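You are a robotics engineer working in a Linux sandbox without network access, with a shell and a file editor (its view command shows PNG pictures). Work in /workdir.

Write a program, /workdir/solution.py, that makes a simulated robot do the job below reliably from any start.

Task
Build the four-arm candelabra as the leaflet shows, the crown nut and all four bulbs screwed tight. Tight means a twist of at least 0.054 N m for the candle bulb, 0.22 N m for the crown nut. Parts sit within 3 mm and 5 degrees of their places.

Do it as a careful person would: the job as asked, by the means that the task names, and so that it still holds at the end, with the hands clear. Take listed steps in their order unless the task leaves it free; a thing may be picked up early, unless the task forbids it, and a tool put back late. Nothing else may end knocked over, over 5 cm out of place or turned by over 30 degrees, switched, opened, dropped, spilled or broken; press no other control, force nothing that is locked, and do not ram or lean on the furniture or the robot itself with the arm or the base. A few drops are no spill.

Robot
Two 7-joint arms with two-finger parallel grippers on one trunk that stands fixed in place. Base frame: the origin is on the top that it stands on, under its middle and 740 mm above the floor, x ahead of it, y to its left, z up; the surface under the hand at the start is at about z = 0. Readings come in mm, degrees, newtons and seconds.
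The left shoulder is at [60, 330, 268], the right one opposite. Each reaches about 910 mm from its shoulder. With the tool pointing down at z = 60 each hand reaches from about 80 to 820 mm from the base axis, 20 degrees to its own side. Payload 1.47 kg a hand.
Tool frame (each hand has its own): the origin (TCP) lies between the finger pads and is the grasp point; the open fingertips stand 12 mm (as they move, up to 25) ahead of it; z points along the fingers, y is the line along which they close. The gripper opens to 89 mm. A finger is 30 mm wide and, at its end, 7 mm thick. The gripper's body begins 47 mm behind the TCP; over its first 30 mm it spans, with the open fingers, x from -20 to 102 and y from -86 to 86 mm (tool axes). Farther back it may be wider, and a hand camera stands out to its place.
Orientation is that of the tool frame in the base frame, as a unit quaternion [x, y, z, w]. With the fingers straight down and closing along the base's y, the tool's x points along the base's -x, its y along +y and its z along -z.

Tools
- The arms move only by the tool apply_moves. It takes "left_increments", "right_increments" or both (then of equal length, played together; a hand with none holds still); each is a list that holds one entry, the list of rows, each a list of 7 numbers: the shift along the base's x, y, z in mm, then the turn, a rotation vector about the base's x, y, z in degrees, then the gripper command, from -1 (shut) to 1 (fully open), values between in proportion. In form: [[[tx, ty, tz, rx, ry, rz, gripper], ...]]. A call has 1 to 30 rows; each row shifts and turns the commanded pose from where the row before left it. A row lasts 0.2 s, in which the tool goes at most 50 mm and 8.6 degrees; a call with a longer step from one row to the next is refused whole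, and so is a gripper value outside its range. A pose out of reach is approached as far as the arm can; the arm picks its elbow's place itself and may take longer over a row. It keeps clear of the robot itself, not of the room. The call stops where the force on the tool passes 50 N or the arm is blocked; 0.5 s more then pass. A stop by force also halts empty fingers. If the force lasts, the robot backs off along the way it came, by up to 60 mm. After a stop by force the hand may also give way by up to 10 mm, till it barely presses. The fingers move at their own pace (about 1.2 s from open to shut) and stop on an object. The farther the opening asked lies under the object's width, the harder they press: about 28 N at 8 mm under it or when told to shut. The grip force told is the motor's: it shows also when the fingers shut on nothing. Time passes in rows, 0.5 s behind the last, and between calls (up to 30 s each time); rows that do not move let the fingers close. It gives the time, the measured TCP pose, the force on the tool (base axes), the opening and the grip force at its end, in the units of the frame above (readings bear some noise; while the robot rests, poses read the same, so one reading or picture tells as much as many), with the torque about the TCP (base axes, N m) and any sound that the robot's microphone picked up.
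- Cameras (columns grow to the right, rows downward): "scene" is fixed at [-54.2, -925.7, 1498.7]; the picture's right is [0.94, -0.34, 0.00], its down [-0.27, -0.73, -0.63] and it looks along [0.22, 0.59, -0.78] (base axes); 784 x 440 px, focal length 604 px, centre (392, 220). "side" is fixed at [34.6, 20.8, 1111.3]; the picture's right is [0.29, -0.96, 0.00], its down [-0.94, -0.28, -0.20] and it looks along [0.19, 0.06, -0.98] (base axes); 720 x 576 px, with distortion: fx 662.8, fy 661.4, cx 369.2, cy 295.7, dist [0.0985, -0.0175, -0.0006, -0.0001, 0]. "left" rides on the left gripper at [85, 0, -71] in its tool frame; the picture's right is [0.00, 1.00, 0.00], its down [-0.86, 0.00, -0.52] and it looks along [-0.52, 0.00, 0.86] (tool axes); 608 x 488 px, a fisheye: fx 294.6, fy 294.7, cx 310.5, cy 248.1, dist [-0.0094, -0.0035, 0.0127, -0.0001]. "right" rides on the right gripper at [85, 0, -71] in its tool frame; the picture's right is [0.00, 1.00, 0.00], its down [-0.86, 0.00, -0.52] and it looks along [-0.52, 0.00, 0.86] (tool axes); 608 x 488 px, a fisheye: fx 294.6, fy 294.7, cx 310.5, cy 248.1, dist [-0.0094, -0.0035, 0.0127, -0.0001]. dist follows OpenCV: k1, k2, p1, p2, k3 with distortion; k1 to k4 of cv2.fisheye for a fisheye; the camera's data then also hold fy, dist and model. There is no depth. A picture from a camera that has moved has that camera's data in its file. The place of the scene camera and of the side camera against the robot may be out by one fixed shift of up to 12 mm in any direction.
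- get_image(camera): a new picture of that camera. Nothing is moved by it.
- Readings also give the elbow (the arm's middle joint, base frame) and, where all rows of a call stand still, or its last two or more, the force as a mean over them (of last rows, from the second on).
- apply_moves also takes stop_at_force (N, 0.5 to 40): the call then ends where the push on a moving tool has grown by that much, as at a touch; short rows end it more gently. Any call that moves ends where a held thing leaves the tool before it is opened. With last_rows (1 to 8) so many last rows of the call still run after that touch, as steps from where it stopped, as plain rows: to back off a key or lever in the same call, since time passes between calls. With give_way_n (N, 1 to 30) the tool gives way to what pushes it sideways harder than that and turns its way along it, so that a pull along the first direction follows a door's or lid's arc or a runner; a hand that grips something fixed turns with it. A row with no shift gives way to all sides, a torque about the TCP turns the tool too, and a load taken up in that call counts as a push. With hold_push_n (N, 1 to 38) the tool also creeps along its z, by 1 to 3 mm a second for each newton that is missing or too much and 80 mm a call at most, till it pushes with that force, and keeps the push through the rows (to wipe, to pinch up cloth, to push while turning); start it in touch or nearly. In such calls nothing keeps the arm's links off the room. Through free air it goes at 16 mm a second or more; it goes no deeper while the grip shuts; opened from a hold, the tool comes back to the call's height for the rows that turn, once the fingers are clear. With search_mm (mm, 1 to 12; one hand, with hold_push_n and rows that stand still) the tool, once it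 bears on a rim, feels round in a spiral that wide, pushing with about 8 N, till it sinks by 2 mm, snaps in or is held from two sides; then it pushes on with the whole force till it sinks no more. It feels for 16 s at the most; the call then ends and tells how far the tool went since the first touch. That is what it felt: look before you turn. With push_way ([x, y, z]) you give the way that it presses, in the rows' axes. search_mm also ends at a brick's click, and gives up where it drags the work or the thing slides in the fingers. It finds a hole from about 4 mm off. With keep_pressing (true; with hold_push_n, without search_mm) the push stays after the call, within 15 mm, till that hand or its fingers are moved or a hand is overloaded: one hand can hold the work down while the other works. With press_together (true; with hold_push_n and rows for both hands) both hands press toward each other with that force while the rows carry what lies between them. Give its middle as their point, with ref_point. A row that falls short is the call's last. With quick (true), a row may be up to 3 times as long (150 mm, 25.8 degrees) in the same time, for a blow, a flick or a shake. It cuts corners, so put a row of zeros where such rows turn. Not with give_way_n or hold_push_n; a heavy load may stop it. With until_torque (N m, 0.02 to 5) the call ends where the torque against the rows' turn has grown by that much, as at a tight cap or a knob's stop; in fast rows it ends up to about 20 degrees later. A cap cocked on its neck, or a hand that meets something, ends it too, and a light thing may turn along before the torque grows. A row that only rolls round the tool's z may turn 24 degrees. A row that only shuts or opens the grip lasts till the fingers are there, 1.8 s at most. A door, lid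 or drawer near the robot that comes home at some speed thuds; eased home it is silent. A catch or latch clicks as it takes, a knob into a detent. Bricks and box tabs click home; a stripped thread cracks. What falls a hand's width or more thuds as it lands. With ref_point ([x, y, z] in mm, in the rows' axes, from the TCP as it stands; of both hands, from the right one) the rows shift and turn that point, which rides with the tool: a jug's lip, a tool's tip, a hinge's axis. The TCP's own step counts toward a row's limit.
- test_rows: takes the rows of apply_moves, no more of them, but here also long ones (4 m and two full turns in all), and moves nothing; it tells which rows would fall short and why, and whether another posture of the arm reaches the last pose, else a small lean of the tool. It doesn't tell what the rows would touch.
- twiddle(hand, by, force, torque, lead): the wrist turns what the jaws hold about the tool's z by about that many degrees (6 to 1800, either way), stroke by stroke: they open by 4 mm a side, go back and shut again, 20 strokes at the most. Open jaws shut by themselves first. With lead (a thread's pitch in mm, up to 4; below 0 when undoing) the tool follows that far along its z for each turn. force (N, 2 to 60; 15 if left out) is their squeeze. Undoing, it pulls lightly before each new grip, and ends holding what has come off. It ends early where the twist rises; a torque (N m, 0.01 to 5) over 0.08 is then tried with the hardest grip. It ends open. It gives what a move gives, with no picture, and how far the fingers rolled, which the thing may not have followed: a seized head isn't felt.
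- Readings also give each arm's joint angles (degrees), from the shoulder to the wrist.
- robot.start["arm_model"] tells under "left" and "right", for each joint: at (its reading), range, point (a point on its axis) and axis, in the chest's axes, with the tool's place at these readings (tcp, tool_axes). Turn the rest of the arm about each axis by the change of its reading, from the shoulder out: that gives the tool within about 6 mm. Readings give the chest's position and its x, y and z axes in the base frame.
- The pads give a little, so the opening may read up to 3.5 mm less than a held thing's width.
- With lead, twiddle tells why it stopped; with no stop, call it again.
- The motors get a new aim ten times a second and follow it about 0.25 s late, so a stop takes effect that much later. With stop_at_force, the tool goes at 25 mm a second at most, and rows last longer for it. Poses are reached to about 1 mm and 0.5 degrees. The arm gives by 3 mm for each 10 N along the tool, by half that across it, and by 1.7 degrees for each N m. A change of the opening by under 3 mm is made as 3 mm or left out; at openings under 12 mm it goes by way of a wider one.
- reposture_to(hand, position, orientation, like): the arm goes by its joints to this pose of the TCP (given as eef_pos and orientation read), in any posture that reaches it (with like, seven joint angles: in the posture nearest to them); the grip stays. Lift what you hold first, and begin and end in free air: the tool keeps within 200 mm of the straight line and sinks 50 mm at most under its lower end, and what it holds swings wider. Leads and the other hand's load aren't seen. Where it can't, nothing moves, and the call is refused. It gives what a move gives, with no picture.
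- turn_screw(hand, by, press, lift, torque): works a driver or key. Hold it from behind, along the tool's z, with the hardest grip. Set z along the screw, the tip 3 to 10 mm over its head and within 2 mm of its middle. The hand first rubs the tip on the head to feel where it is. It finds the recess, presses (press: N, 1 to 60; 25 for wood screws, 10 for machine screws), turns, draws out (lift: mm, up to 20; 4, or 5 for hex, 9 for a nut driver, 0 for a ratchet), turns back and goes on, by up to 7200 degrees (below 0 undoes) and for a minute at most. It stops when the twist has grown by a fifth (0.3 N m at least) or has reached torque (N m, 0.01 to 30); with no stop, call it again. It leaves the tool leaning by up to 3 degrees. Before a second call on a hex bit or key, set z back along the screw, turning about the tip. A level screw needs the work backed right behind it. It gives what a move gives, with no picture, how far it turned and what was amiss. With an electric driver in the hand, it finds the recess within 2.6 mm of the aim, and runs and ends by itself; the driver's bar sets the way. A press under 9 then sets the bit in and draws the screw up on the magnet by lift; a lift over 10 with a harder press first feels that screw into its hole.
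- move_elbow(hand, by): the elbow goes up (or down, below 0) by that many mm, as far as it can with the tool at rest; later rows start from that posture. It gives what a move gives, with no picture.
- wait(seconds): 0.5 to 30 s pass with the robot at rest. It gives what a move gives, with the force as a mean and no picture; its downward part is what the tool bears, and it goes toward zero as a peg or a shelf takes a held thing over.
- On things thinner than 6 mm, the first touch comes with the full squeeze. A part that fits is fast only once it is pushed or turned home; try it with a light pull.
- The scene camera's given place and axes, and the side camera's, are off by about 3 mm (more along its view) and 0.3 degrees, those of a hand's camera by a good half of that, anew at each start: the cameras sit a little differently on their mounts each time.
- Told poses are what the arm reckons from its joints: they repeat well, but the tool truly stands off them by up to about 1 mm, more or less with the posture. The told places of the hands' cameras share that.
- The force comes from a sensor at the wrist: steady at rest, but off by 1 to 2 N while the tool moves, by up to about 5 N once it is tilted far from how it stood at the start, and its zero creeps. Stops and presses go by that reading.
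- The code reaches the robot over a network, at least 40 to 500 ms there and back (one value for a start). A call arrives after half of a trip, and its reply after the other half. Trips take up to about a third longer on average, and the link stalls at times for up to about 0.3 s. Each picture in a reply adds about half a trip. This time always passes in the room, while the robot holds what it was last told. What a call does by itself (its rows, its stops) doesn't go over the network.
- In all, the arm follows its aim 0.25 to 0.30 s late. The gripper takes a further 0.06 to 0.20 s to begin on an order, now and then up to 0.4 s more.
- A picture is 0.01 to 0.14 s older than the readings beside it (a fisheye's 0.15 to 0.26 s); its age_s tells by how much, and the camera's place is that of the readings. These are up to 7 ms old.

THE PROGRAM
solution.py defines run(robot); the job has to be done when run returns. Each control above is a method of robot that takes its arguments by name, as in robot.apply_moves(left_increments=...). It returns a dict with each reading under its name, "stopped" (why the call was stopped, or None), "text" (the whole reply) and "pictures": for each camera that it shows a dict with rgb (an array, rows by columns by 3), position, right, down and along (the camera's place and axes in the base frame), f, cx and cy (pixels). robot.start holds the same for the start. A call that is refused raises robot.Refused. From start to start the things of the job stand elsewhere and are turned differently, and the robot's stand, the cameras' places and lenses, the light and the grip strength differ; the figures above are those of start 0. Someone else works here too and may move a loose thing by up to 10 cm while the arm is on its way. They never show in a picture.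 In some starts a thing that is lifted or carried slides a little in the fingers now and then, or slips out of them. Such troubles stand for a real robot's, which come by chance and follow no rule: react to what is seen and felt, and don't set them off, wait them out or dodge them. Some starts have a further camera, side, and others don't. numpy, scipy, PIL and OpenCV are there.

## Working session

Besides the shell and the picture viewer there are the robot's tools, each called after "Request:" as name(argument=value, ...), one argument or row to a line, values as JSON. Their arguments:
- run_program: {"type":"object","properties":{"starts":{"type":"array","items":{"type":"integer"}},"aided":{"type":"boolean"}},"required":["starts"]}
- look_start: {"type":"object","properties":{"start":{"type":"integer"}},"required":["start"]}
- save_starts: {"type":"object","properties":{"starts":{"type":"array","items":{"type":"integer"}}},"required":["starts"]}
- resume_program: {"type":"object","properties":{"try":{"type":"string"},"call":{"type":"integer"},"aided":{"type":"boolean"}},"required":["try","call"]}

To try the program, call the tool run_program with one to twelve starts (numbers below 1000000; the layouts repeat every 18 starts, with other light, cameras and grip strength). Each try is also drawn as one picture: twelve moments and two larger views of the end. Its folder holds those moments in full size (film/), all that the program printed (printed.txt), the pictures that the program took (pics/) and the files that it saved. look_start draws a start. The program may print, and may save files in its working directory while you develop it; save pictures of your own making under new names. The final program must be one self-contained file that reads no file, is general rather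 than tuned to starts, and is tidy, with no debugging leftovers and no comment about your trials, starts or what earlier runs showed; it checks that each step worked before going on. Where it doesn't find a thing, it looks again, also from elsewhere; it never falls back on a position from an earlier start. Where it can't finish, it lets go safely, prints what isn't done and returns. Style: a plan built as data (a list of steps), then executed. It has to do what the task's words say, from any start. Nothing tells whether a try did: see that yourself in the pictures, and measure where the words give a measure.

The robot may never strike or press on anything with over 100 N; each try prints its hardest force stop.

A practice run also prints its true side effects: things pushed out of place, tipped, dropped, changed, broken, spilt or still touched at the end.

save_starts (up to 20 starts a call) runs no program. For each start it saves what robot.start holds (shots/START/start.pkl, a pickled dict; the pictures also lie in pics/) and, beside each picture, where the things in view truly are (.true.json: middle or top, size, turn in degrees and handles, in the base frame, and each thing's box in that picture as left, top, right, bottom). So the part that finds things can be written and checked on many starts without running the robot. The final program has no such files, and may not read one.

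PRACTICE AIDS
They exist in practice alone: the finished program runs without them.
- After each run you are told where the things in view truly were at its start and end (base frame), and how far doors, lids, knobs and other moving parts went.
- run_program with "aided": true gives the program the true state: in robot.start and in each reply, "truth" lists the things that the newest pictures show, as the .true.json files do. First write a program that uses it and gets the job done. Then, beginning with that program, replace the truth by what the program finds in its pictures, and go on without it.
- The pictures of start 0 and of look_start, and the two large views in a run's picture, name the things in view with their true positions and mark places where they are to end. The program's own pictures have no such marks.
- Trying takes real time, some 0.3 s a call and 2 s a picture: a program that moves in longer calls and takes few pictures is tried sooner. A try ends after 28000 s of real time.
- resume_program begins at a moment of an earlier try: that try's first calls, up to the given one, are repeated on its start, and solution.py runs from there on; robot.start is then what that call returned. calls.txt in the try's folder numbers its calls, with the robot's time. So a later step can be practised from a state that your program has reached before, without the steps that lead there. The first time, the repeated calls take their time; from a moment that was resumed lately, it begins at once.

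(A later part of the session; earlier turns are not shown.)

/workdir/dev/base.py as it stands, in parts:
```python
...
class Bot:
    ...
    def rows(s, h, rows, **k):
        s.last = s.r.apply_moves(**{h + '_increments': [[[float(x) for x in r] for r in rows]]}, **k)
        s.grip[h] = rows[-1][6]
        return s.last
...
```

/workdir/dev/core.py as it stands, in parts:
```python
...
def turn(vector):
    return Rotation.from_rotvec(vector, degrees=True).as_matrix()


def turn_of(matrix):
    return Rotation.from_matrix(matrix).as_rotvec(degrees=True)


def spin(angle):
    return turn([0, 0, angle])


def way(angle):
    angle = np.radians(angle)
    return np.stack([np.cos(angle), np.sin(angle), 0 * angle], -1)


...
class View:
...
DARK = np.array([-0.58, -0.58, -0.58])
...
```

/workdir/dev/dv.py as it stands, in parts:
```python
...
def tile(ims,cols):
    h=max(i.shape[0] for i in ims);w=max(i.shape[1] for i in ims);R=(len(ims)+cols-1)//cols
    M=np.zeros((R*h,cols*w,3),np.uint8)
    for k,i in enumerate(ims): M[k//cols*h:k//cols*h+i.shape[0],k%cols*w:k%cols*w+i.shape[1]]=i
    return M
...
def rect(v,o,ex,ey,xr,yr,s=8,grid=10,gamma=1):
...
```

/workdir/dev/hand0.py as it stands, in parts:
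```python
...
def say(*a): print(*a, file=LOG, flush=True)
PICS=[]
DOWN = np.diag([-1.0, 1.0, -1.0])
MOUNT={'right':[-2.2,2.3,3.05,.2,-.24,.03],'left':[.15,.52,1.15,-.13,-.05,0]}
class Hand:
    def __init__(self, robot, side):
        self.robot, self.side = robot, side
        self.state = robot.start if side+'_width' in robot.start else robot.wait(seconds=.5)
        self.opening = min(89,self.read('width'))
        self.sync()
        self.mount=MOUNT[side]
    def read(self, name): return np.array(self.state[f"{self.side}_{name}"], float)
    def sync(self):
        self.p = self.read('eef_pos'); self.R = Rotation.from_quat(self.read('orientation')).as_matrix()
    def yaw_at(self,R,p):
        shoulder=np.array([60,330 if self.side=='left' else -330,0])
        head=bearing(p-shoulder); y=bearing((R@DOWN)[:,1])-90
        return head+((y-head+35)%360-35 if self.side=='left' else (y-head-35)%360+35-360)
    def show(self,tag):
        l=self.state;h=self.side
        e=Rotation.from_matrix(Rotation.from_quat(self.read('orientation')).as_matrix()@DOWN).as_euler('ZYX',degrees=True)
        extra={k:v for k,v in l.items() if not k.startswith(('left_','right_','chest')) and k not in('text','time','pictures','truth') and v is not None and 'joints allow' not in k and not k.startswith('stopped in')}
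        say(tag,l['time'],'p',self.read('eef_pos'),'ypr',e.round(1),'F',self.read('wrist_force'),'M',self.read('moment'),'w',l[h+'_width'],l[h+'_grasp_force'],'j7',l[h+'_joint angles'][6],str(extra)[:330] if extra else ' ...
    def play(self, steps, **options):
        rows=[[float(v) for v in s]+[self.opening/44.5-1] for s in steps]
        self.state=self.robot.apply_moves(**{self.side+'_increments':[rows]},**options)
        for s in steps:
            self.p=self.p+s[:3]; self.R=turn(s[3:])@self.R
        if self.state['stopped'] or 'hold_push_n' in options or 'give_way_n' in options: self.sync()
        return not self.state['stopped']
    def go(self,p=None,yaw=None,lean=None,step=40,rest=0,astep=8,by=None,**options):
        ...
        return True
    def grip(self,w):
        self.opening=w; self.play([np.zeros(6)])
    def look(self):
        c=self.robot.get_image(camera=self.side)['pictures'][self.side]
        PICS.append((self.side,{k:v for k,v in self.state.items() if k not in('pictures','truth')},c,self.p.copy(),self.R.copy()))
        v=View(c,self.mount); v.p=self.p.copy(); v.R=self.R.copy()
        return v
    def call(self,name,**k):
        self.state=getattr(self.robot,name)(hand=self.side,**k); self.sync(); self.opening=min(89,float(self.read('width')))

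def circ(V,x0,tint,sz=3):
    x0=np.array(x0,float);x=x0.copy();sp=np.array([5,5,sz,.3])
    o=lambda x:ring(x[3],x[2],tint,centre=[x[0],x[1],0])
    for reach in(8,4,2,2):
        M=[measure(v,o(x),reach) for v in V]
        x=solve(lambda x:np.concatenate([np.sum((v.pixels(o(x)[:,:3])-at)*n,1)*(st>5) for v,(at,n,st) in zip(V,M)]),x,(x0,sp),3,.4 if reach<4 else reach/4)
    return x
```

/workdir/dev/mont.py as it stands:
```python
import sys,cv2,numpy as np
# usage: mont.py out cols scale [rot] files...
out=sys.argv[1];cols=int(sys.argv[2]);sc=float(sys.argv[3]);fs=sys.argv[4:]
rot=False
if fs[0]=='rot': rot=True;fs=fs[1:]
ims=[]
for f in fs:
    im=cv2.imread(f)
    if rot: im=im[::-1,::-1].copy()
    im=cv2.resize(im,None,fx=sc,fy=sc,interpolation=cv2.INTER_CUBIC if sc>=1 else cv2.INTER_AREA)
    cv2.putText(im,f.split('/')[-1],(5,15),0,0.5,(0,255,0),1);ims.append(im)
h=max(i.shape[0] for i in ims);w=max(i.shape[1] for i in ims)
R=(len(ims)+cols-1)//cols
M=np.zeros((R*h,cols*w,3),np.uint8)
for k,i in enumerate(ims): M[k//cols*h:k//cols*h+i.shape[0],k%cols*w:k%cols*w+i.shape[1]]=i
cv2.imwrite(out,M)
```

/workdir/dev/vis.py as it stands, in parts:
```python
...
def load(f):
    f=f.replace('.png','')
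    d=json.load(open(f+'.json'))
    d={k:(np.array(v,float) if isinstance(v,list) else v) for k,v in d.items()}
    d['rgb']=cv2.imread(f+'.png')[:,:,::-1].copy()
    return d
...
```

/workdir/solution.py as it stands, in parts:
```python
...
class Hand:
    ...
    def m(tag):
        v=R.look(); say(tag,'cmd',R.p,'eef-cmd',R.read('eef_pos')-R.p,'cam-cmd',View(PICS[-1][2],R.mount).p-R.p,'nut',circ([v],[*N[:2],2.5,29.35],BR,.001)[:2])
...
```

View /workdir/v/m.png

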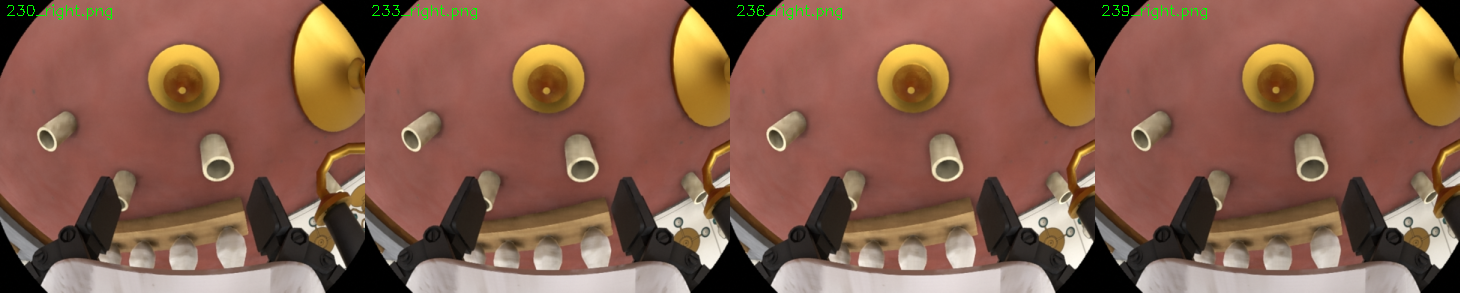

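```bash
cd /workdir; python3 - <<'E'
s=open('dev/hand0.py').read()
s=s.replace("v=View(c,self.mount); v.p=self.p.copy(); v.R=self.R.copy()","v=View(c,self.mount); self.off.append(v.p-self.read('eef_pos')); v.p=v.p-np.median(self.off,0)")
s=s.replace("self.mount=MOUNT[side]","self.mount=MOUNT[side]; self.off=[]")
open('dev/hand0.py','w').write(s)
E
cat > dev/exp9.py <<'E'
def run(robot):
    L,R=Hand(robot,'left'),Hand(robot,'right')
    try:
        body(robot,L,R)
    finally:
        pickle.dump(PICS,open('pics.pkl','wb'))
def body(robot,L,R):
    BR=np.array([0,.7,-.7])
    R.go([280,-80,260],-60,0)
    N=np.array([272.7,-79.8,0])
    R.go(N+[0,0,120],rest=2); R.grip(50); v=R.look()
    R.go(N+[0,0,31],step=10,rest=1); R.look(); R.grip(0); R.show('nut grip'); R.look()
    R.go(N+[0,0,220],rest=2); R.show('lift'); R.look()
    S=np.array([328.1,79.9,0])
    R.go(S+[0,0,220]+85*way(-30),-30,rest=2); R.look()
    R.go(S+[0,0,180]+60*way(-30),-30,rest=2); R.look()
    R.go(S+[0,0,190],-30,rest=2); R.look()
    R.go(S+[0,0,150],rest=2); R.look()
    R.go(S+[0,0,125],step=1,stop_at_force=3); R.show('touch'); R.look()
    R.play([np.zeros(6)]*3,hold_push_n=5,search_mm=3); R.show('search'); R.look()
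    for k in range(3):
        R.go(by=-90,astep=15,hold_push_n=4,until_torque=.15); R.show('turn')
    for k in range(4):
        R.call('twiddle',by=1080,lead=1.25,torque=.3); R.show('twiddle'); say(R.state['text'].split('\n')[-3:]); R.look()
        if R.state['stopped']: break
    R.grip(60); R.go(S+[0,0,230],rest=2); R.look()
    R.go([300,-150,300],0); R.grip(89)
    # one gripper seen by the other
    L.go([330,300,300],90,rest=2)
E
cat dev/core.py dev/hand0.py dev/exp9.py > solution.py
```

```text
(no output)
```

Request:
resume_program(
  try="007_start0",
  call=185,
)

```text
start 0: the program ran to its end; ended at 539 s after 37 calls; force stops 0; side effects: none; picture: runs/009_start0/film.png
truly, at the start (base frame, mm): candelabra stand middle [327.0, 80.0, 55.0], turned -72.0 degrees; candelabra arm middle [408.0, 494.0, 54.0], turned 169.0 degrees; enamel drip cup middle [209.0, 514.0, 7.0], turned -101.0 degrees; candle sleeve middle [470.0, 32.0, 19.0], turned -80.0 degrees; candelabra arm middle [396.0, 435.0, 54.0], turned 169.0 degrees; enamel drip cup middle [153.0, 408.0, 7.0], turned -115.0 degrees; candle sleeve middle [340.0, -88.0, 19.0], turned -114.0 degrees; candelabra arm middle [385.0, 377.0, 54.0], turned 169.0 degrees; enamel drip cup middle [140.0, 229.0, 7.0], turned -115.0 degrees; candle sleeve middle [331.0, -194.0, 19.0], turned -91.0 degrees; candelabra arm middle [373.0, 318.0, 54.0], turned 169.0 degrees; enamel drip cup middle [315.0, 218.0, 7.0], turned -85.0 degrees; candle sleeve middle [239.0, -206.0, 19.0], turned -80.0 degrees; candle bulb middle [448.0, -119.0, 51.0], turned 79.0 degrees; candle bulb middle [437.0, -178.0, 51.0], turned 79.0 degrees; candle bulb middle [426.0, -237.0, 51.0], turned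 79.0 degrees
truly, at the end (base frame, mm): candelabra stand middle [327.0, 79.0, 55.0], turned -72.0 degrees; candelabra arm middle [306.0, 145.0, 104.0], turned 108.0 degrees; enamel drip cup middle [209.0, 514.0, 7.0], turned -101.0 degrees; candle sleeve middle [470.0, 32.0, 19.0], turned -80.0 degrees; candelabra arm middle [393.0, 100.0, 104.0], turned 18.0 degrees; enamel drip cup middle [153.0, 408.0, 7.0], turned -115.0 degrees; candle sleeve middle [340.0, -88.0, 19.0], turned -114.0 degrees; candelabra arm middle [348.0, 14.0, 104.0], turned -72.0 degrees; enamel drip cup middle [140.0, 229.0, 7.0], turned -115.0 degrees; candle sleeve middle [331.0, -194.0, 19.0], turned -91.0 degrees; candelabra arm middle [262.0, 59.0, 104.0], turned -162.0 degrees; enamel drip cup middle [315.0, 218.0, 7.0], turned -85.0 degrees; candle sleeve middle [239.0, -206.0, 19.0], turned -80.0 degrees; candle bulb middle [448.0, -119.0, 51.0], turned 79.0 degrees; candle bulb middle [437.0, -178.0, 51.0], turned 79.0 degrees; candle bulb middle [426.0, -237.0, 51.0], turned 79.0 degrees
```

```bash
cd /workdir; cat runs/009_start0/log.txt | cut -c1-420; python3 dev/mont.py v/m.png 4 0.7 $(ls runs/009_start0/pics/*.png | tail -n +4 | head -12)
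```

```text
nut grip 335.7 p [273.  -79.6  31.3] ypr [-60.2  -0.3   0. ] F [-0.1  0.2  0. ] M [-0.03  0.01  0.02] w 28.4 27.5 j7 -70.8 
lift 338.0 p [272.7 -79.3 220.5] ypr [-60.2  -0.1   0.1] F [ 0.5  0.2 -1.4] M [-0.03  0.07  0.01] w 28.4 27.6 j7 -80.0 
touch 349.3 p [328.1  80.1 137.3] ypr [-30.   -0.   -0.1] F [ 0.3 -0.1 -1.2] M [-0.05  0.1   0.02] w 26.7 27.9 j7 -88.4 {'stopped': "stopped in row 15 (right hand): the force on the tool changed by as much as was asked; the commanded pose now lies on the row's line, as far along as the tool got"}
search 366.8 p [327.8  79.3 137.4] ypr [-29.5   0.5   1.2] F [ 5.7 11.  -0.7] M [ 0.2  -0.07  0.02] w 26.7 27.7 j7 -89.8 {'the right tool went since the first touch': [-0.3, -1.1, 0.2]}
turn 369.2 p [328.   79.6 136.7] ypr [-119.6    1.9    0.1] F [ 5.5 10.5  3.4] M [ 0.03 -0.13  0.05] w 26.7 28.3 j7 -0.4 
turn 371.3 p [327.9  79.8 136.3] ypr [150.7   0.6  -0.9] F [ 4.5 12.3  3.6] M [-0.2  -0.01  0.05] w 26.7 28.0 j7 88.8 
turn 373.2 p [327.7  79.5 135.9] ypr [60.5 -0.8 -0.2] F [4.5 9.2 2.4] M [ 0.14 -0.21  0.05] w 26.7 27.9 j7 176.7 
twiddle 436.5 p [328.5  79.8 131.7] ypr [80.3 -0.3  0.4] F [0.1 0.4 0.1] M [-0.07  0.01  0.02] w 41.6 0.1 j7 157.3 {'fingers rolled': 880.0, 'strokes': 6}
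['chest axes: [[1.0, 0.0, 0.0], [0.0, 1.0, 0.0], [0.0, 0.0, 1.0]]', 'fingers rolled: 880.0', 'strokes: 6']
twiddle 499.2 p [328.2  80.3 128.3] ypr [80.6 -0.3 -0.3] F [ 0.   0.3 -0.2] M [-0.05  0.    0.02] w 41.6 0.1 j7 158.4 {'fingers rolled': 900.0, 'strokes': 6}
['chest axes: [[1.0, 0.0, 0.0], [0.0, 1.0, 0.0], [0.0, 0.0, 1.0]]', 'fingers rolled: 900.0', 'strokes: 6']
twiddle 525.7 p [327.5  80.4 127.7] ypr [122.3  -0.2  -0.1] F [-0.2  0.3 -0.4] M [-0.05 -0.03  0.01] w 41.6 0.1 j7 117.3 {'stopped': 'the twist at the wrist rose to the torque asked for', 'fingers rolled': 145.0, 'strokes': 3}
['fingers rolled: 145.0', 'strokes: 3', 'stopped: the twist at the wrist rose to the torque asked for']
```

View /workdir/v/m.png

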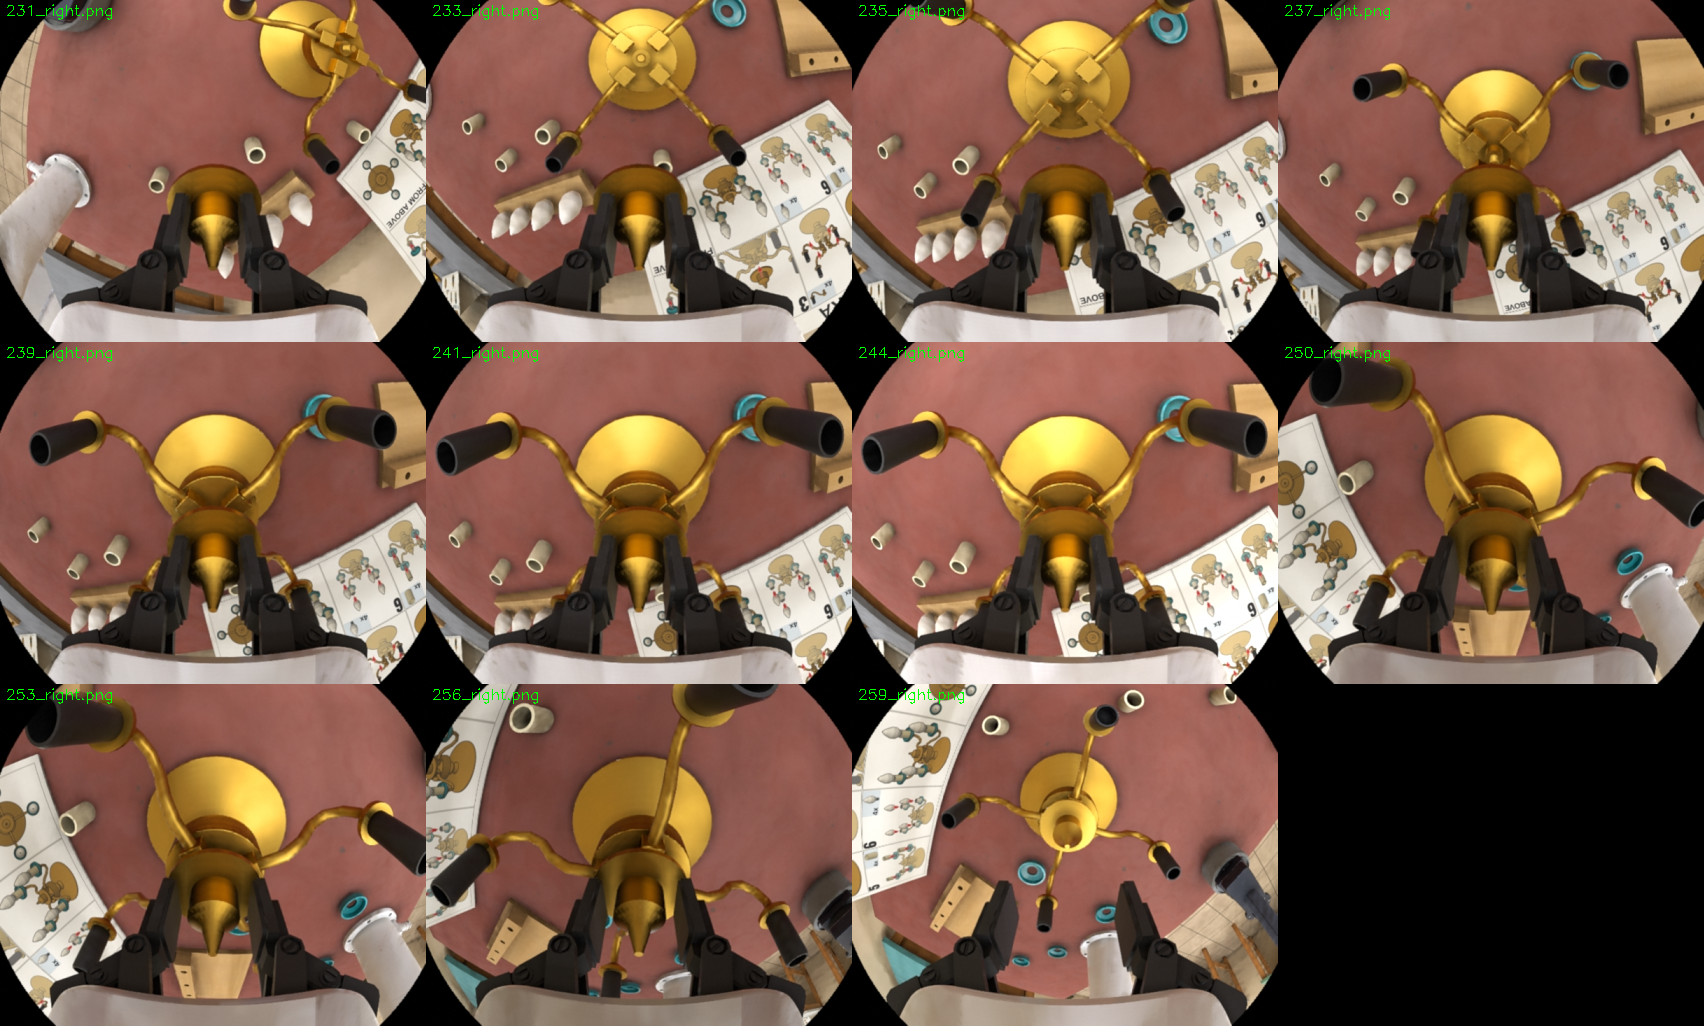

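```bash
cd /workdir; tail -3 runs/009_start0/calls.txt
cat > dev/exp10.py <<'E'
def run(robot):
    L,R=Hand(robot,'left'),Hand(robot,'right')
    try:
        body(robot,L,R)
    finally:
        pickle.dump(PICS,open('pics.pkl','wb'))
def holder(H,X,yaw,dz=0):
    V=[]
    H.go(X+[0,0,110+dz]+85*way(yaw),yaw,0,rest=2); V.append(H.look())
    H.go(X+[0,0,85+dz]+40*way(yaw),rest=2); V.append(H.look())
    H.go(X+[0,0,85+dz],rest=2); V.append(H.look())
    x=circ(V,[*X,7.2],DARK); say('holder inner',x)
    say('holder outer',circ(V[:1],[*x[:3],9],DARK,.01))
    return x[:3]
def body(robot,L,R):
    R.go([330,-110,340],90,50,rest=2)
    for yaw,w in((0,89),(0,30),(90,30),(180,89)):
        L.grip(w); L.go([330,160,260],yaw,0,rest=2); R.look(); L.show('L')
    R.go([300,-200,300],0,0)
    S=np.array([327.,79.5,0])
    for k,(C,yaw) in enumerate((((140,229),-72),((153,408),-30))):
        C=np.array([*C,0.]); L.grip(70)
        L.go(C+[0,0,260],yaw+180,0); y=yaw+180
        L.go(C+[0,0,120]+60*way(y),rest=2); V=[L.look()]
        L.go(C+[0,0,100],rest=2); V.append(L.look())
        x=circ(V,[*C[:2],14,24.2],np.array([-.8,.4,.45])); say('cup',x); C[:2]=x[:2]
        L.go(C+[0,0,26],step=15,rest=1); L.look(); L.grip(0); L.show('grip'); L.look()
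        L.go(C+[0,0,240],rest=2); L.show('lift'); L.look()
        X=holder(L,S+109*way(108+90*k)+[0,0,145],y)
        L.go(X+[0,0,50],rest=2); L.look()
        L.go(X+[0,0,32],rest=2); L.look(); L.show('over')
        ok=L.go(X+[0,0,-30],step=1.5,stop_at_force=2); L.show('touch'); L.look()
        if L.p[2]>X[2]+10:
            L.play([np.zeros(6)]*3,hold_push_n=4,search_mm=2); L.show('search'); L.look()
        L.grip(60); L.show('open'); L.go(X+[0,0,110],rest=2); L.look()
    L.go([300,330,300],90)
E
cat dev/core.py dev/hand0.py dev/exp10.py > solution.py
```

```text
220 535.9 s apply_moves
221 537.4 s apply_moves
222 539.3 s apply_moves
```

Request:
resume_program(
  try="009_start0",
  call=222,
)

```text
start 0: the program ran to its end; ended at 654 s after 73 calls; force stops 0; side effects: none; picture: runs/010_start0/film.png
truly, at the start (base frame, mm): candelabra stand middle [327.0, 80.0, 55.0], turned -72.0 degrees; candelabra arm middle [408.0, 494.0, 54.0], turned 169.0 degrees; enamel drip cup middle [209.0, 514.0, 7.0], turned -101.0 degrees; candle sleeve middle [470.0, 32.0, 19.0], turned -80.0 degrees; candelabra arm middle [396.0, 435.0, 54.0], turned 169.0 degrees; enamel drip cup middle [153.0, 408.0, 7.0], turned -115.0 degrees; candle sleeve middle [340.0, -88.0, 19.0], turned -114.0 degrees; candelabra arm middle [385.0, 377.0, 54.0], turned 169.0 degrees; enamel drip cup middle [140.0, 229.0, 7.0], turned -115.0 degrees; candle sleeve middle [331.0, -194.0, 19.0], turned -91.0 degrees; candelabra arm middle [373.0, 318.0, 54.0], turned 169.0 degrees; enamel drip cup middle [315.0, 218.0, 7.0], turned -85.0 degrees; candle sleeve middle [239.0, -206.0, 19.0], turned -80.0 degrees; candle bulb middle [448.0, -119.0, 51.0], turned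 79.0 degrees; candle bulb middle [437.0, -178.0, 51.0], turned 79.0 degrees; candle bulb middle [426.0, -237.0, 51.0], turned 79.0 degrees
truly, at the end (base frame, mm): candelabra stand middle [327.0, 79.0, 55.0], turned -72.0 degrees; candelabra arm middle [306.0, 145.0, 104.0], turned 108.0 degrees; enamel drip cup middle [209.0, 514.0, 7.0], turned -101.0 degrees; candle sleeve middle [470.0, 32.0, 19.0], turned -80.0 degrees; candelabra arm middle [393.0, 100.0, 104.0], turned 18.0 degrees; enamel drip cup middle [153.0, 408.0, 7.0], turned -115.0 degrees; candle sleeve middle [340.0, -88.0, 19.0], turned -114.0 degrees; candelabra arm middle [348.0, 14.0, 104.0], turned -72.0 degrees; enamel drip cup middle [140.0, 229.0, 7.0], turned -115.0 degrees; candle sleeve middle [331.0, -194.0, 19.0], turned -91.0 degrees; candelabra arm middle [262.0, 59.0, 104.0], turned -162.0 degrees; enamel drip cup middle [315.0, 218.0, 7.0], turned -85.0 degrees; candle sleeve middle [239.0, -206.0, 19.0], turned -80.0 degrees; candle bulb middle [448.0, -119.0, 51.0], turned 79.0 degrees; candle bulb middle [437.0, -178.0, 51.0], turned 79.0 degrees; candle bulb middle [426.0, -237.0, 51.0], turned 79.0 degrees
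```

```bash
cd /workdir; cat runs/010_start0/log.txt | cut -c1-220; python3 dev/mont.py v/m.png 4 0.7 $(ls runs/010_start0/pics/*.png | head -12)
```

```text
L 554.5 p [329.8 159.9 260.1] ypr [ 0.3  0.3 -0.1] F [-0.5  0.5 -0.4] M [-0.07 -0.08  0.  ] w 88.3 0.0 j7 -121.7 
L 557.7 p [329.8 160.  260. ] ypr [ 0.3  0.3 -0.1] F [-0.6  0.7 -0.4] M [-0.1  -0.08  0.  ] w 30.0 0.0 j7 -121.7 
L 562.3 p [329.9 160.7 259.6] ypr [90.5  0.2  0. ] F [-0.2  0.6  0. ] M [-0.1  -0.01  0.  ] w 30.0 0.0 j7 -43.6 
L 567.7 p [329.8 160.3 259.7] ypr [-179.7    0.2    0.1] F [-0.1  0.4  0.2] M [-0.07 -0.01  0.  ] w 88.8 0.0 j7 36.8 
cup [139.89 228.9   13.34  24.28]
grip 588.3 p [154.2 186.1 133.2] ypr [108.4   0.5  -0.1] F [ 0.4  0.6 -0.2] M [-0.09  0.06  0.  ] w 0.0 23.2 j7 -7.9 
lift 590.8 p [153.6 185.3 347.4] ypr [108.3   0.1  -0.1] F [0.2 0.9 0.2] M [-0.14  0.04  0.  ] w 0.0 22.8 j7 -7.1 
holder inner [294.44 183.64 146.12   6.72]
holder outer [295.4  180.86 146.12   8.98]
over 599.1 p [308.8 140.4 285.5] ypr [108.3   0.2   0. ] F [-0.2  0.5  0. ] M [-0.08 -0.04  0.  ] w 0.0 22.6 j7 -18.6 
touch 609.1 p [308.2 140.  223.5] ypr [108.4   0.2   0. ] F [ 0.2  0.8 -0.1] M [-0.13  0.04  0.  ] w 0.0 23.2 j7 -18.8 
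open 611.2 p [308.1 139.9 223.6] ypr [108.2   0.2   0. ] F [0.  0.7 0.1] M [-0.1  0.   0. ] w 60.3 0.1 j7 -18.8 
cup [153.78 408.06  14.76  24.4 ]
grip 625.2 p [199.8 346.2 220. ] ypr [150.2   0.1  -0.1] F [ 0.   0.9 -0.1] M [-0.14  0.    0.  ] w 0.0 20.0 j7 -54.4 
lift 627.7 p [199.8 346.4 433.6] ypr [150.2   0.2  -0.1] F [ 0.2  0.7 -0.3] M [-0.11  0.02  0.  ] w 0.0 20.2 j7 -54.4 
holder inner [223.31  46.79 145.23   6.59]
holder outer [225.83  43.82 145.23   8.99]
over 637.1 p [269.7 -14.7 370.6] ypr [150.2   0.2  -0.1] F [-0.4  0.9 -0.3] M [-0.13 -0.06  0.  ] w 0.0 20.0 j7 -18.1 
touch 647.1 p [269.5 -15.4 308.6] ypr [150.2   0.1  -0.1] F [-0.1  0.9  0.3] M [-0.15 -0.01  0.01] w 0.0 20.0 j7 -15.6 
open 649.2 p [269.7 -15.4 308.9] ypr [150.2   0.1  -0.1] F [0.1 0.8 0.4] M [-0.12  0.02  0.  ] w 60.1 0.0 j7 -15.6 
```

View /workdir/v/m.png

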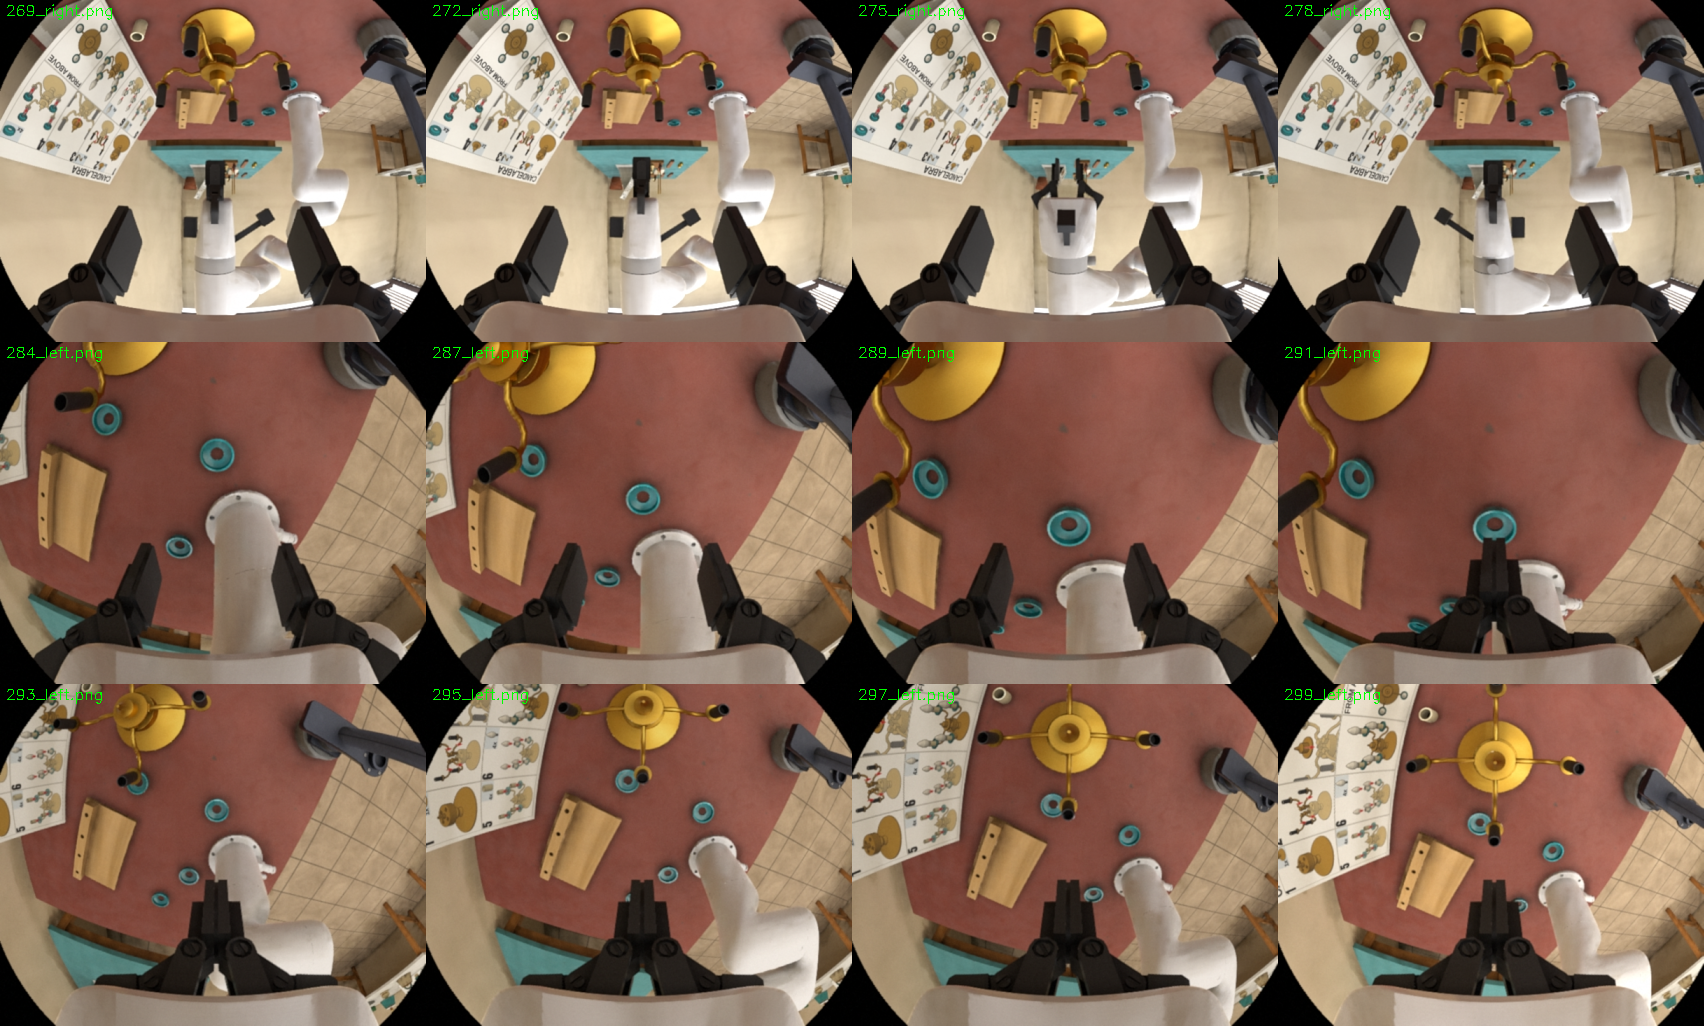

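```bash
cd /workdir; cat > dev/t9.py <<'E'
from dv import *
from core import *
P=pickle.load(open('/workdir/runs/010_start0/pics.pkl','rb'))
ims=[]
for k in (1,2,3):
    v=View(P[k][2],[-2.2,2.3,3.05,.2,-.24,.03])
    ims.append(rect(v,[331,160,260],[1,0,0],[0,0,1],(-130,130),(-40,300),s=2.2,grid=20))
cv2.imwrite('/workdir/v/m.png',tile(ims,3)); print(v.eye)
E
cd dev; python3 t9.py; python3 - <<'E'
import pickle,numpy as np
d=pickle.load(open('/workdir/shots/0/start.pkl','rb'))
for s in('left','right'):
    print(s,d['arm_model'][s])
E
```

```text
[ 329.58 -215.96  320.23]
left {'at': [82.37, -41.69, -46.99, 123.72, -29.18, 87.83, -135.06], 'range': [[-175.0, 175.0], [-116.0, 118.0], [-175.0, 175.0], [-3.0, 181.0], [-175.0, 175.0], [-95.0, 178.0], [-175.0, 175.0]], 'point': [[60.0, 330.0, 0.0], [60.0, 330.0, 0.0], [34.1, 523.2, 218.8], [75.7, 501.8, 242.6], [346.7, 285.2, 297.6], [346.7, 285.2, 297.6], [400.6, 231.6, 200.6]], 'axis': [[0.0, 0.0, -1.0], [0.9911, 0.1329, 0.0], [0.0884, -0.6592, -0.7467], [0.6035, 0.6318, -0.4864], [-0.7082, 0.7051, 0.0372], [0.7056, 0.7086, 0.0009], [-0.0012, -0.0001, 1.0]], 'slides': [False, False, False, False, False, False, False], 'tcp': [400.8, 231.6, 50.8], 'tool_axes': [[-1.0, -0.0011, -0.0012], [-0.0011, 1.0, 0.0001], [0.0012, 0.0001, -1.0]]}
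right {'at': [43.92, -13.76, -5.57, 113.98, -1.26, 79.63, -141.11], 'range': [[-175.0, 175.0], [-116.0, 118.0], [-175.0, 175.0], [-3.0, 181.0], [-175.0, 175.0], [-95.0, 178.0], [-175.0, 175.0]], 'point': [[60.0, -330.0, 0.0], [60.0, -330.0, 0.0], [9.8, -378.3, 284.6], [49.9, -346.8, 297.1], [324.7, -128.7, 312.1], [324.7, -128.7, 312.1], [384.0, -80.9, 215.2]], 'axis': [[0.0, 0.0, 1.0], [-0.6936, 0.7204, 0.0], [-0.1713, -0.1649, 0.9713], [-0.6224, 0.7824, 0.0231], [0.7674, 0.6158, -0.1785], [-0.6256, 0.7801, 0.0014], [0.0002, 0.002, -1.0]], 'slides': [False, False, False, False, False, False, False], 'tcp': [384.0, -80.6, 65.5], 'tool_axes': [[-1.0, 0.0029, -0.0002], [0.0029, 1.0, 0.002], [0.0002, 0.002, -1.0]]}
```

View /workdir/v/m.png

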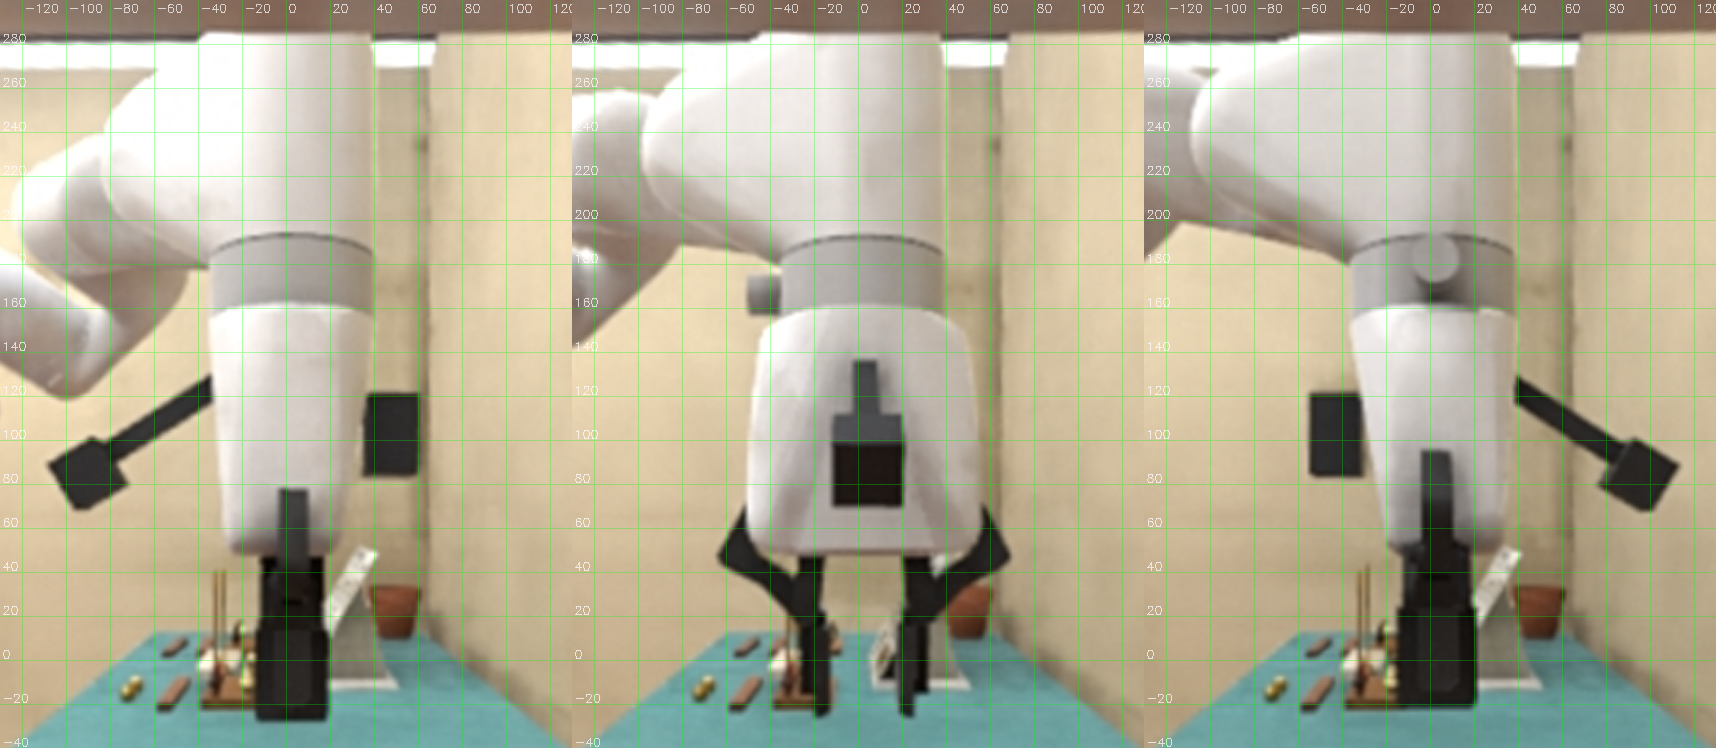

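```bash
cd /workdir; python3 - <<'E'
import json,glob,numpy as np
for s in range(18):
    T={}
    for f in glob.glob(f'shots/{s}/pics/*.true.json'):
        for t in json.load(open(f))['things']: T[(t['name'],tuple(t['centre']))]=t
    S=[np.array(k[1][:2]) for k in T if 'stand' in k[0]][0]
    d=lambda c,y:int(np.hypot(c[0]-60,c[1]-y))
    o=f'{s:2d} stand L{d(S,330)} R{d(S,-330)} | cups '
    o+=' '.join(f'{d(k[1],330)}/{d(k[1],-330)}/{int(np.linalg.norm(k[1][:2]-S))}' for k in T if 'cup' in k[0])
    o+=' | slv '+' '.join(f'{d(k[1],-330)}/{d(k[1],330)}/{int(np.linalg.norm(k[1][:2]-S))}' for k in T if 'sleeve' in k[0])
    o+=' | arm '+' '.join(f'{d(k[1],330)}' for k in T if 'arm' in k[0])
    o+=' | blb '+' '.join(f'{d(k[1],-330)}/{int(np.linalg.norm(k[1][:2]-S))}' for k in T if 'bulb' in k[0])
    print(o)
E
```

```text
 0 stand L365 R489 | cups 236/857/449 121/743/371 128/564/239 278/604/138 | slv 546/506/150 370/503/168 303/589/274 217/565/299 | arm 384 352 328 313 | blb 441/232 406/280 377/332
 1 stand L439 R418 | cups 106/610/341 192/723/392 216/481/229 230/544/219 | slv 279/536/154 176/569/247 187/639/284 284/728/327 | arm 362 339 326 324 | blb 400/219 376/269 360/322
 2 stand L397 R434 | cups 111/628/305 141/539/260 234/623/232 228/540/177 | slv 354/559/171 271/645/283 316/591/214 256/779/433 | arm 346 349 360 382 | blb 454/214 427/258 406/306
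 3 stand L376 R436 | cups 106/754/428 161/738/366 157/508/243 223/555/169 | slv 263/528/199 194/601/288 119/624/345 197/718/401 | arm 301 299 309 330 | blb 402/213 358/251 318/296
 4 stand L375 R395 | cups 164/816/494 105/698/362 129/555/246 199/549/193 | slv 255/487/148 275/523/162 135/567/265 261/681/317 | arm 302 287 283 292 | blb 406/203 382/249 368/301
 5 stand L406 R420 | cups 155/770/443 126/618/300 316/550/145 225/471/188 | slv 285/609/229 220/641/286 176/687/351 186/755/422 | arm 348 344 350 367 | blb 440/228 401/260 367/302
 6 stand L383 R511 | cups 116/742/384 228/808/383 187/730/311 203/590/187 | slv 416/501/147 348/482/178 391/564/215 308/679/365 | arm 355 334 322 321 | blb 441/249 423/306 412/364
 7 stand L420 R425 | cups 330/839/450 198/730/377 162/532/259 263/429/183 | slv 439/608/187 308/565/173 158/631/307 286/703/316 | arm 335 333 342 359 | blb 377/229 376/288 385/348
 8 stand L382 R491 | cups 107/723/369 200/771/363 126/648/283 177/504/229 | slv 362/471/144 284/553/247 267/606/298 172/668/403 | arm 371 359 357 364 | blb 408/194 391/253 383/313
 9 stand L403 R439 | cups 122/781/493 184/766/408 109/558/304 172/554/232 | slv 291/501/158 223/521/219 197/647/318 183/718/397 | arm 285 286 298 322 | blb 346/172 320/231 305/291
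10 stand L411 R507 | cups 160/810/483 102/676/346 198/748/352 166/552/245 | slv 349/488/167 294/462/212 275/591/282 279/696/376 | arm 369 342 322 314 | blb 451/185 417/238 388/294
11 stand L366 R536 | cups 133/778/403 204/789/348 138/564/234 207/659/203 | slv 318/428/217 386/515/204 285/581/314 246/626/372 | arm 409 374 345 325 | blb 451/240 427/296 409/354
12 stand L418 R405 | cups 214/805/469 137/683/364 151/539/267 225/533/201 | slv 248/556/185 249/643/259 287/712/316 236/742/367 | arm 308 308 321 344 | blb 410/213 391/263 381/316
13 stand L363 R403 | cups 191/804/442 126/722/368 132/541/234 187/538/182 | slv 219/490/185 258/543/196 237/647/300 132/682/368 | arm 273 267 273 291 | blb 372/218 353/271 343/326
14 stand L352 R602 | cups 514/1024/430 407/892/303 334/831/258 368/760/162 | slv 463/296/161 363/343/256 385/280/304 247/413/400 | arm 662 611 564 518 | blb 421/185 362/245 302/305
15 stand L378 R528 | cups 166/790/398 219/795/358 142/689/290 178/499/243 | slv 297/487/237 339/540/238 182/608/383 245/676/408 | arm 352 331 320 321 | blb 480/188 439/235 402/288
16 stand L395 R408 | cups 132/782/475 148/723/382 162/512/241 153/605/268 | slv 227/530/193 284/519/151 172/630/294 191/583/247 | arm 289 280 283 299 | blb 342/208 315/263 300/320
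17 stand L399 R434 | cups 129/746/416 148/545/252 210/618/241 246/533/162 | slv 346/501/122 215/664/323 160/674/359 268/684/322 | arm 354 356 369 391 | blb 419/218 385/262 359/311
```

```bash
cd /workdir; python3 - <<'E'
s=open('dev/hand0.py').read()
s=s.replace("""        if self.state['stopped'] or 'hold""","""        if np.linalg.norm(self.read('eef_pos')-self.p)>4 and not self.state['stopped'] and 'hold_push_n' not in options:
            say('SHORT',self.p,self.read('eef_pos'),self.state['text'][:400]); self.sync(); return False
        if self.state['stopped'] or 'hold""")
s=s.replace("    def grip(self,w):","""    def test(self,*goals):
        q,Q=self.p,self.R; y0=self.yaw_at(Q,q); l0=turn_of(spin(-y0)@Q@DOWN); rows=[]
        for p,yaw,lean in goals:
            p=np.array(p,float); y1=self.yaw_at(spin(yaw)@DOWN,p); l1=np.array([0,-lean,0.]); p0=q
            n=int(1+abs(y1-y0)//60)
            for t in np.arange(1,n+1)/n:
                d=p0+t*(p-p0)-q; w=turn_of(spin(y0+t*(y1-y0))@turn(l0+t*(l1-l0))@DOWN@Q.T); q,Q=q+d,turn(w)@Q
                rows.append([*map(float,d),*map(float,w),self.opening/44.5-1])
            y0,l0=y1,l1
        return self.robot.test_rows(**{self.side+'_increments':[rows]})
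    def grip(self,w):""")
open('dev/hand0.py','w').write(s)
E
cat > dev/exp11.py <<'E'
def run(robot):
    L,R=Hand(robot,'left'),Hand(robot,'right')
    R.go([300,-400,350],-20,0); L.grip(66)
    B=np.array([60,330,0.])
    for head in(-60,70):
        L.go(B+330*way(head/2)+[0,0,330],head+25,0)
        L.go(B+330*way(head)+[0,0,300],head+25,0,rest=1); say('q',L.read('joint angles'))
        for r in(102,130,170,210,250):
            for lean in(0,-15,-25,-35,-45):
                C=B+r*way(head)+[0,0,30]
                t=L.test((B+300*way(head)+[0,0,150],head+20,lean),(B+r*way(head)+[0,0,90],head+20,lean),(C,head+20,lean))
                say(head,r,lean,t['text'][:330].replace('\n',' | '))
                if 'every row' in t['text']: break
    say(t.keys())
E
cat dev/core.py dev/hand0.py dev/exp11.py > solution.py
```

```text
(no output)
```

Request:
resume_program(
  try="009_start0",
  call=222,
)

```text
start 0: the program ran to its end; ended at 559 s after 31 calls; force stops 0; side effects: none; picture: runs/011_start0/film.png
truly, at the start (base frame, mm): candelabra stand middle [327.0, 80.0, 55.0], turned -72.0 degrees; candelabra arm middle [408.0, 494.0, 54.0], turned 169.0 degrees; enamel drip cup middle [209.0, 514.0, 7.0], turned -101.0 degrees; candle sleeve middle [470.0, 32.0, 19.0], turned -80.0 degrees; candelabra arm middle [396.0, 435.0, 54.0], turned 169.0 degrees; enamel drip cup middle [153.0, 408.0, 7.0], turned -115.0 degrees; candle sleeve middle [340.0, -88.0, 19.0], turned -114.0 degrees; candelabra arm middle [385.0, 377.0, 54.0], turned 169.0 degrees; enamel drip cup middle [140.0, 229.0, 7.0], turned -115.0 degrees; candle sleeve middle [331.0, -194.0, 19.0], turned -91.0 degrees; candelabra arm middle [373.0, 318.0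, 54.0], turned 169.0 degrees; enamel drip cup middle [315.0, 218.0, 7.0], turned -85.0 degrees; candle sleeve middle [239.0, -206.0, 19.0], turned -80.0 degrees; candle bulb middle [448.0, -119.0, 51.0], turned 79.0 degrees; candle bulb middle [437.0, -178.0, 51.0], turned 79.0 degrees; candle bulb middle [426.0, -237.0, 51.0], turned 79.0 degrees
truly, at the end (base frame, mm): candelabra stand middle [327.0, 79.0, 55.0], turned -72.0 degrees; candelabra arm middle [306.0, 145.0, 104.0], turned 108.0 degrees; enamel drip cup middle [209.0, 514.0, 7.0], turned -101.0 degrees; candle sleeve middle [470.0, 32.0, 19.0], turned -80.0 degrees; candelabra arm middle [393.0, 100.0, 104.0], turned 18.0 degrees; enamel drip cup middle [153.0, 408.0, 7.0], turned -115.0 degrees; candle sleeve middle [340.0, -88.0, 19.0], turned -114.0 degrees; candelabra arm middle [348.0, 14.0, 104.0], turned -72.0 degrees; enamel drip cup middle [140.0, 229.0, 7.0], turned -115.0 degrees; candle sleeve middle [331.0, -194.0, 19.0], turned -91.0 degrees; candelabra arm middle [262.0, 59.0, 104.0], turned -162.0 degrees; enamel drip cup middle [315.0, 218.0, 7.0], turned -85.0 degrees; candle sleeve middle [239.0, -206.0, 19.0], turned -80.0 degrees; candle bulb middle [448.0, -119.0, 51.0], turned 79.0 degrees; candle bulb middle [437.0, -178.0, 51.0], turned 79.0 degrees; candle bulb middle [426.0, -237.0, 51.0], turned 79.0 degrees
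```

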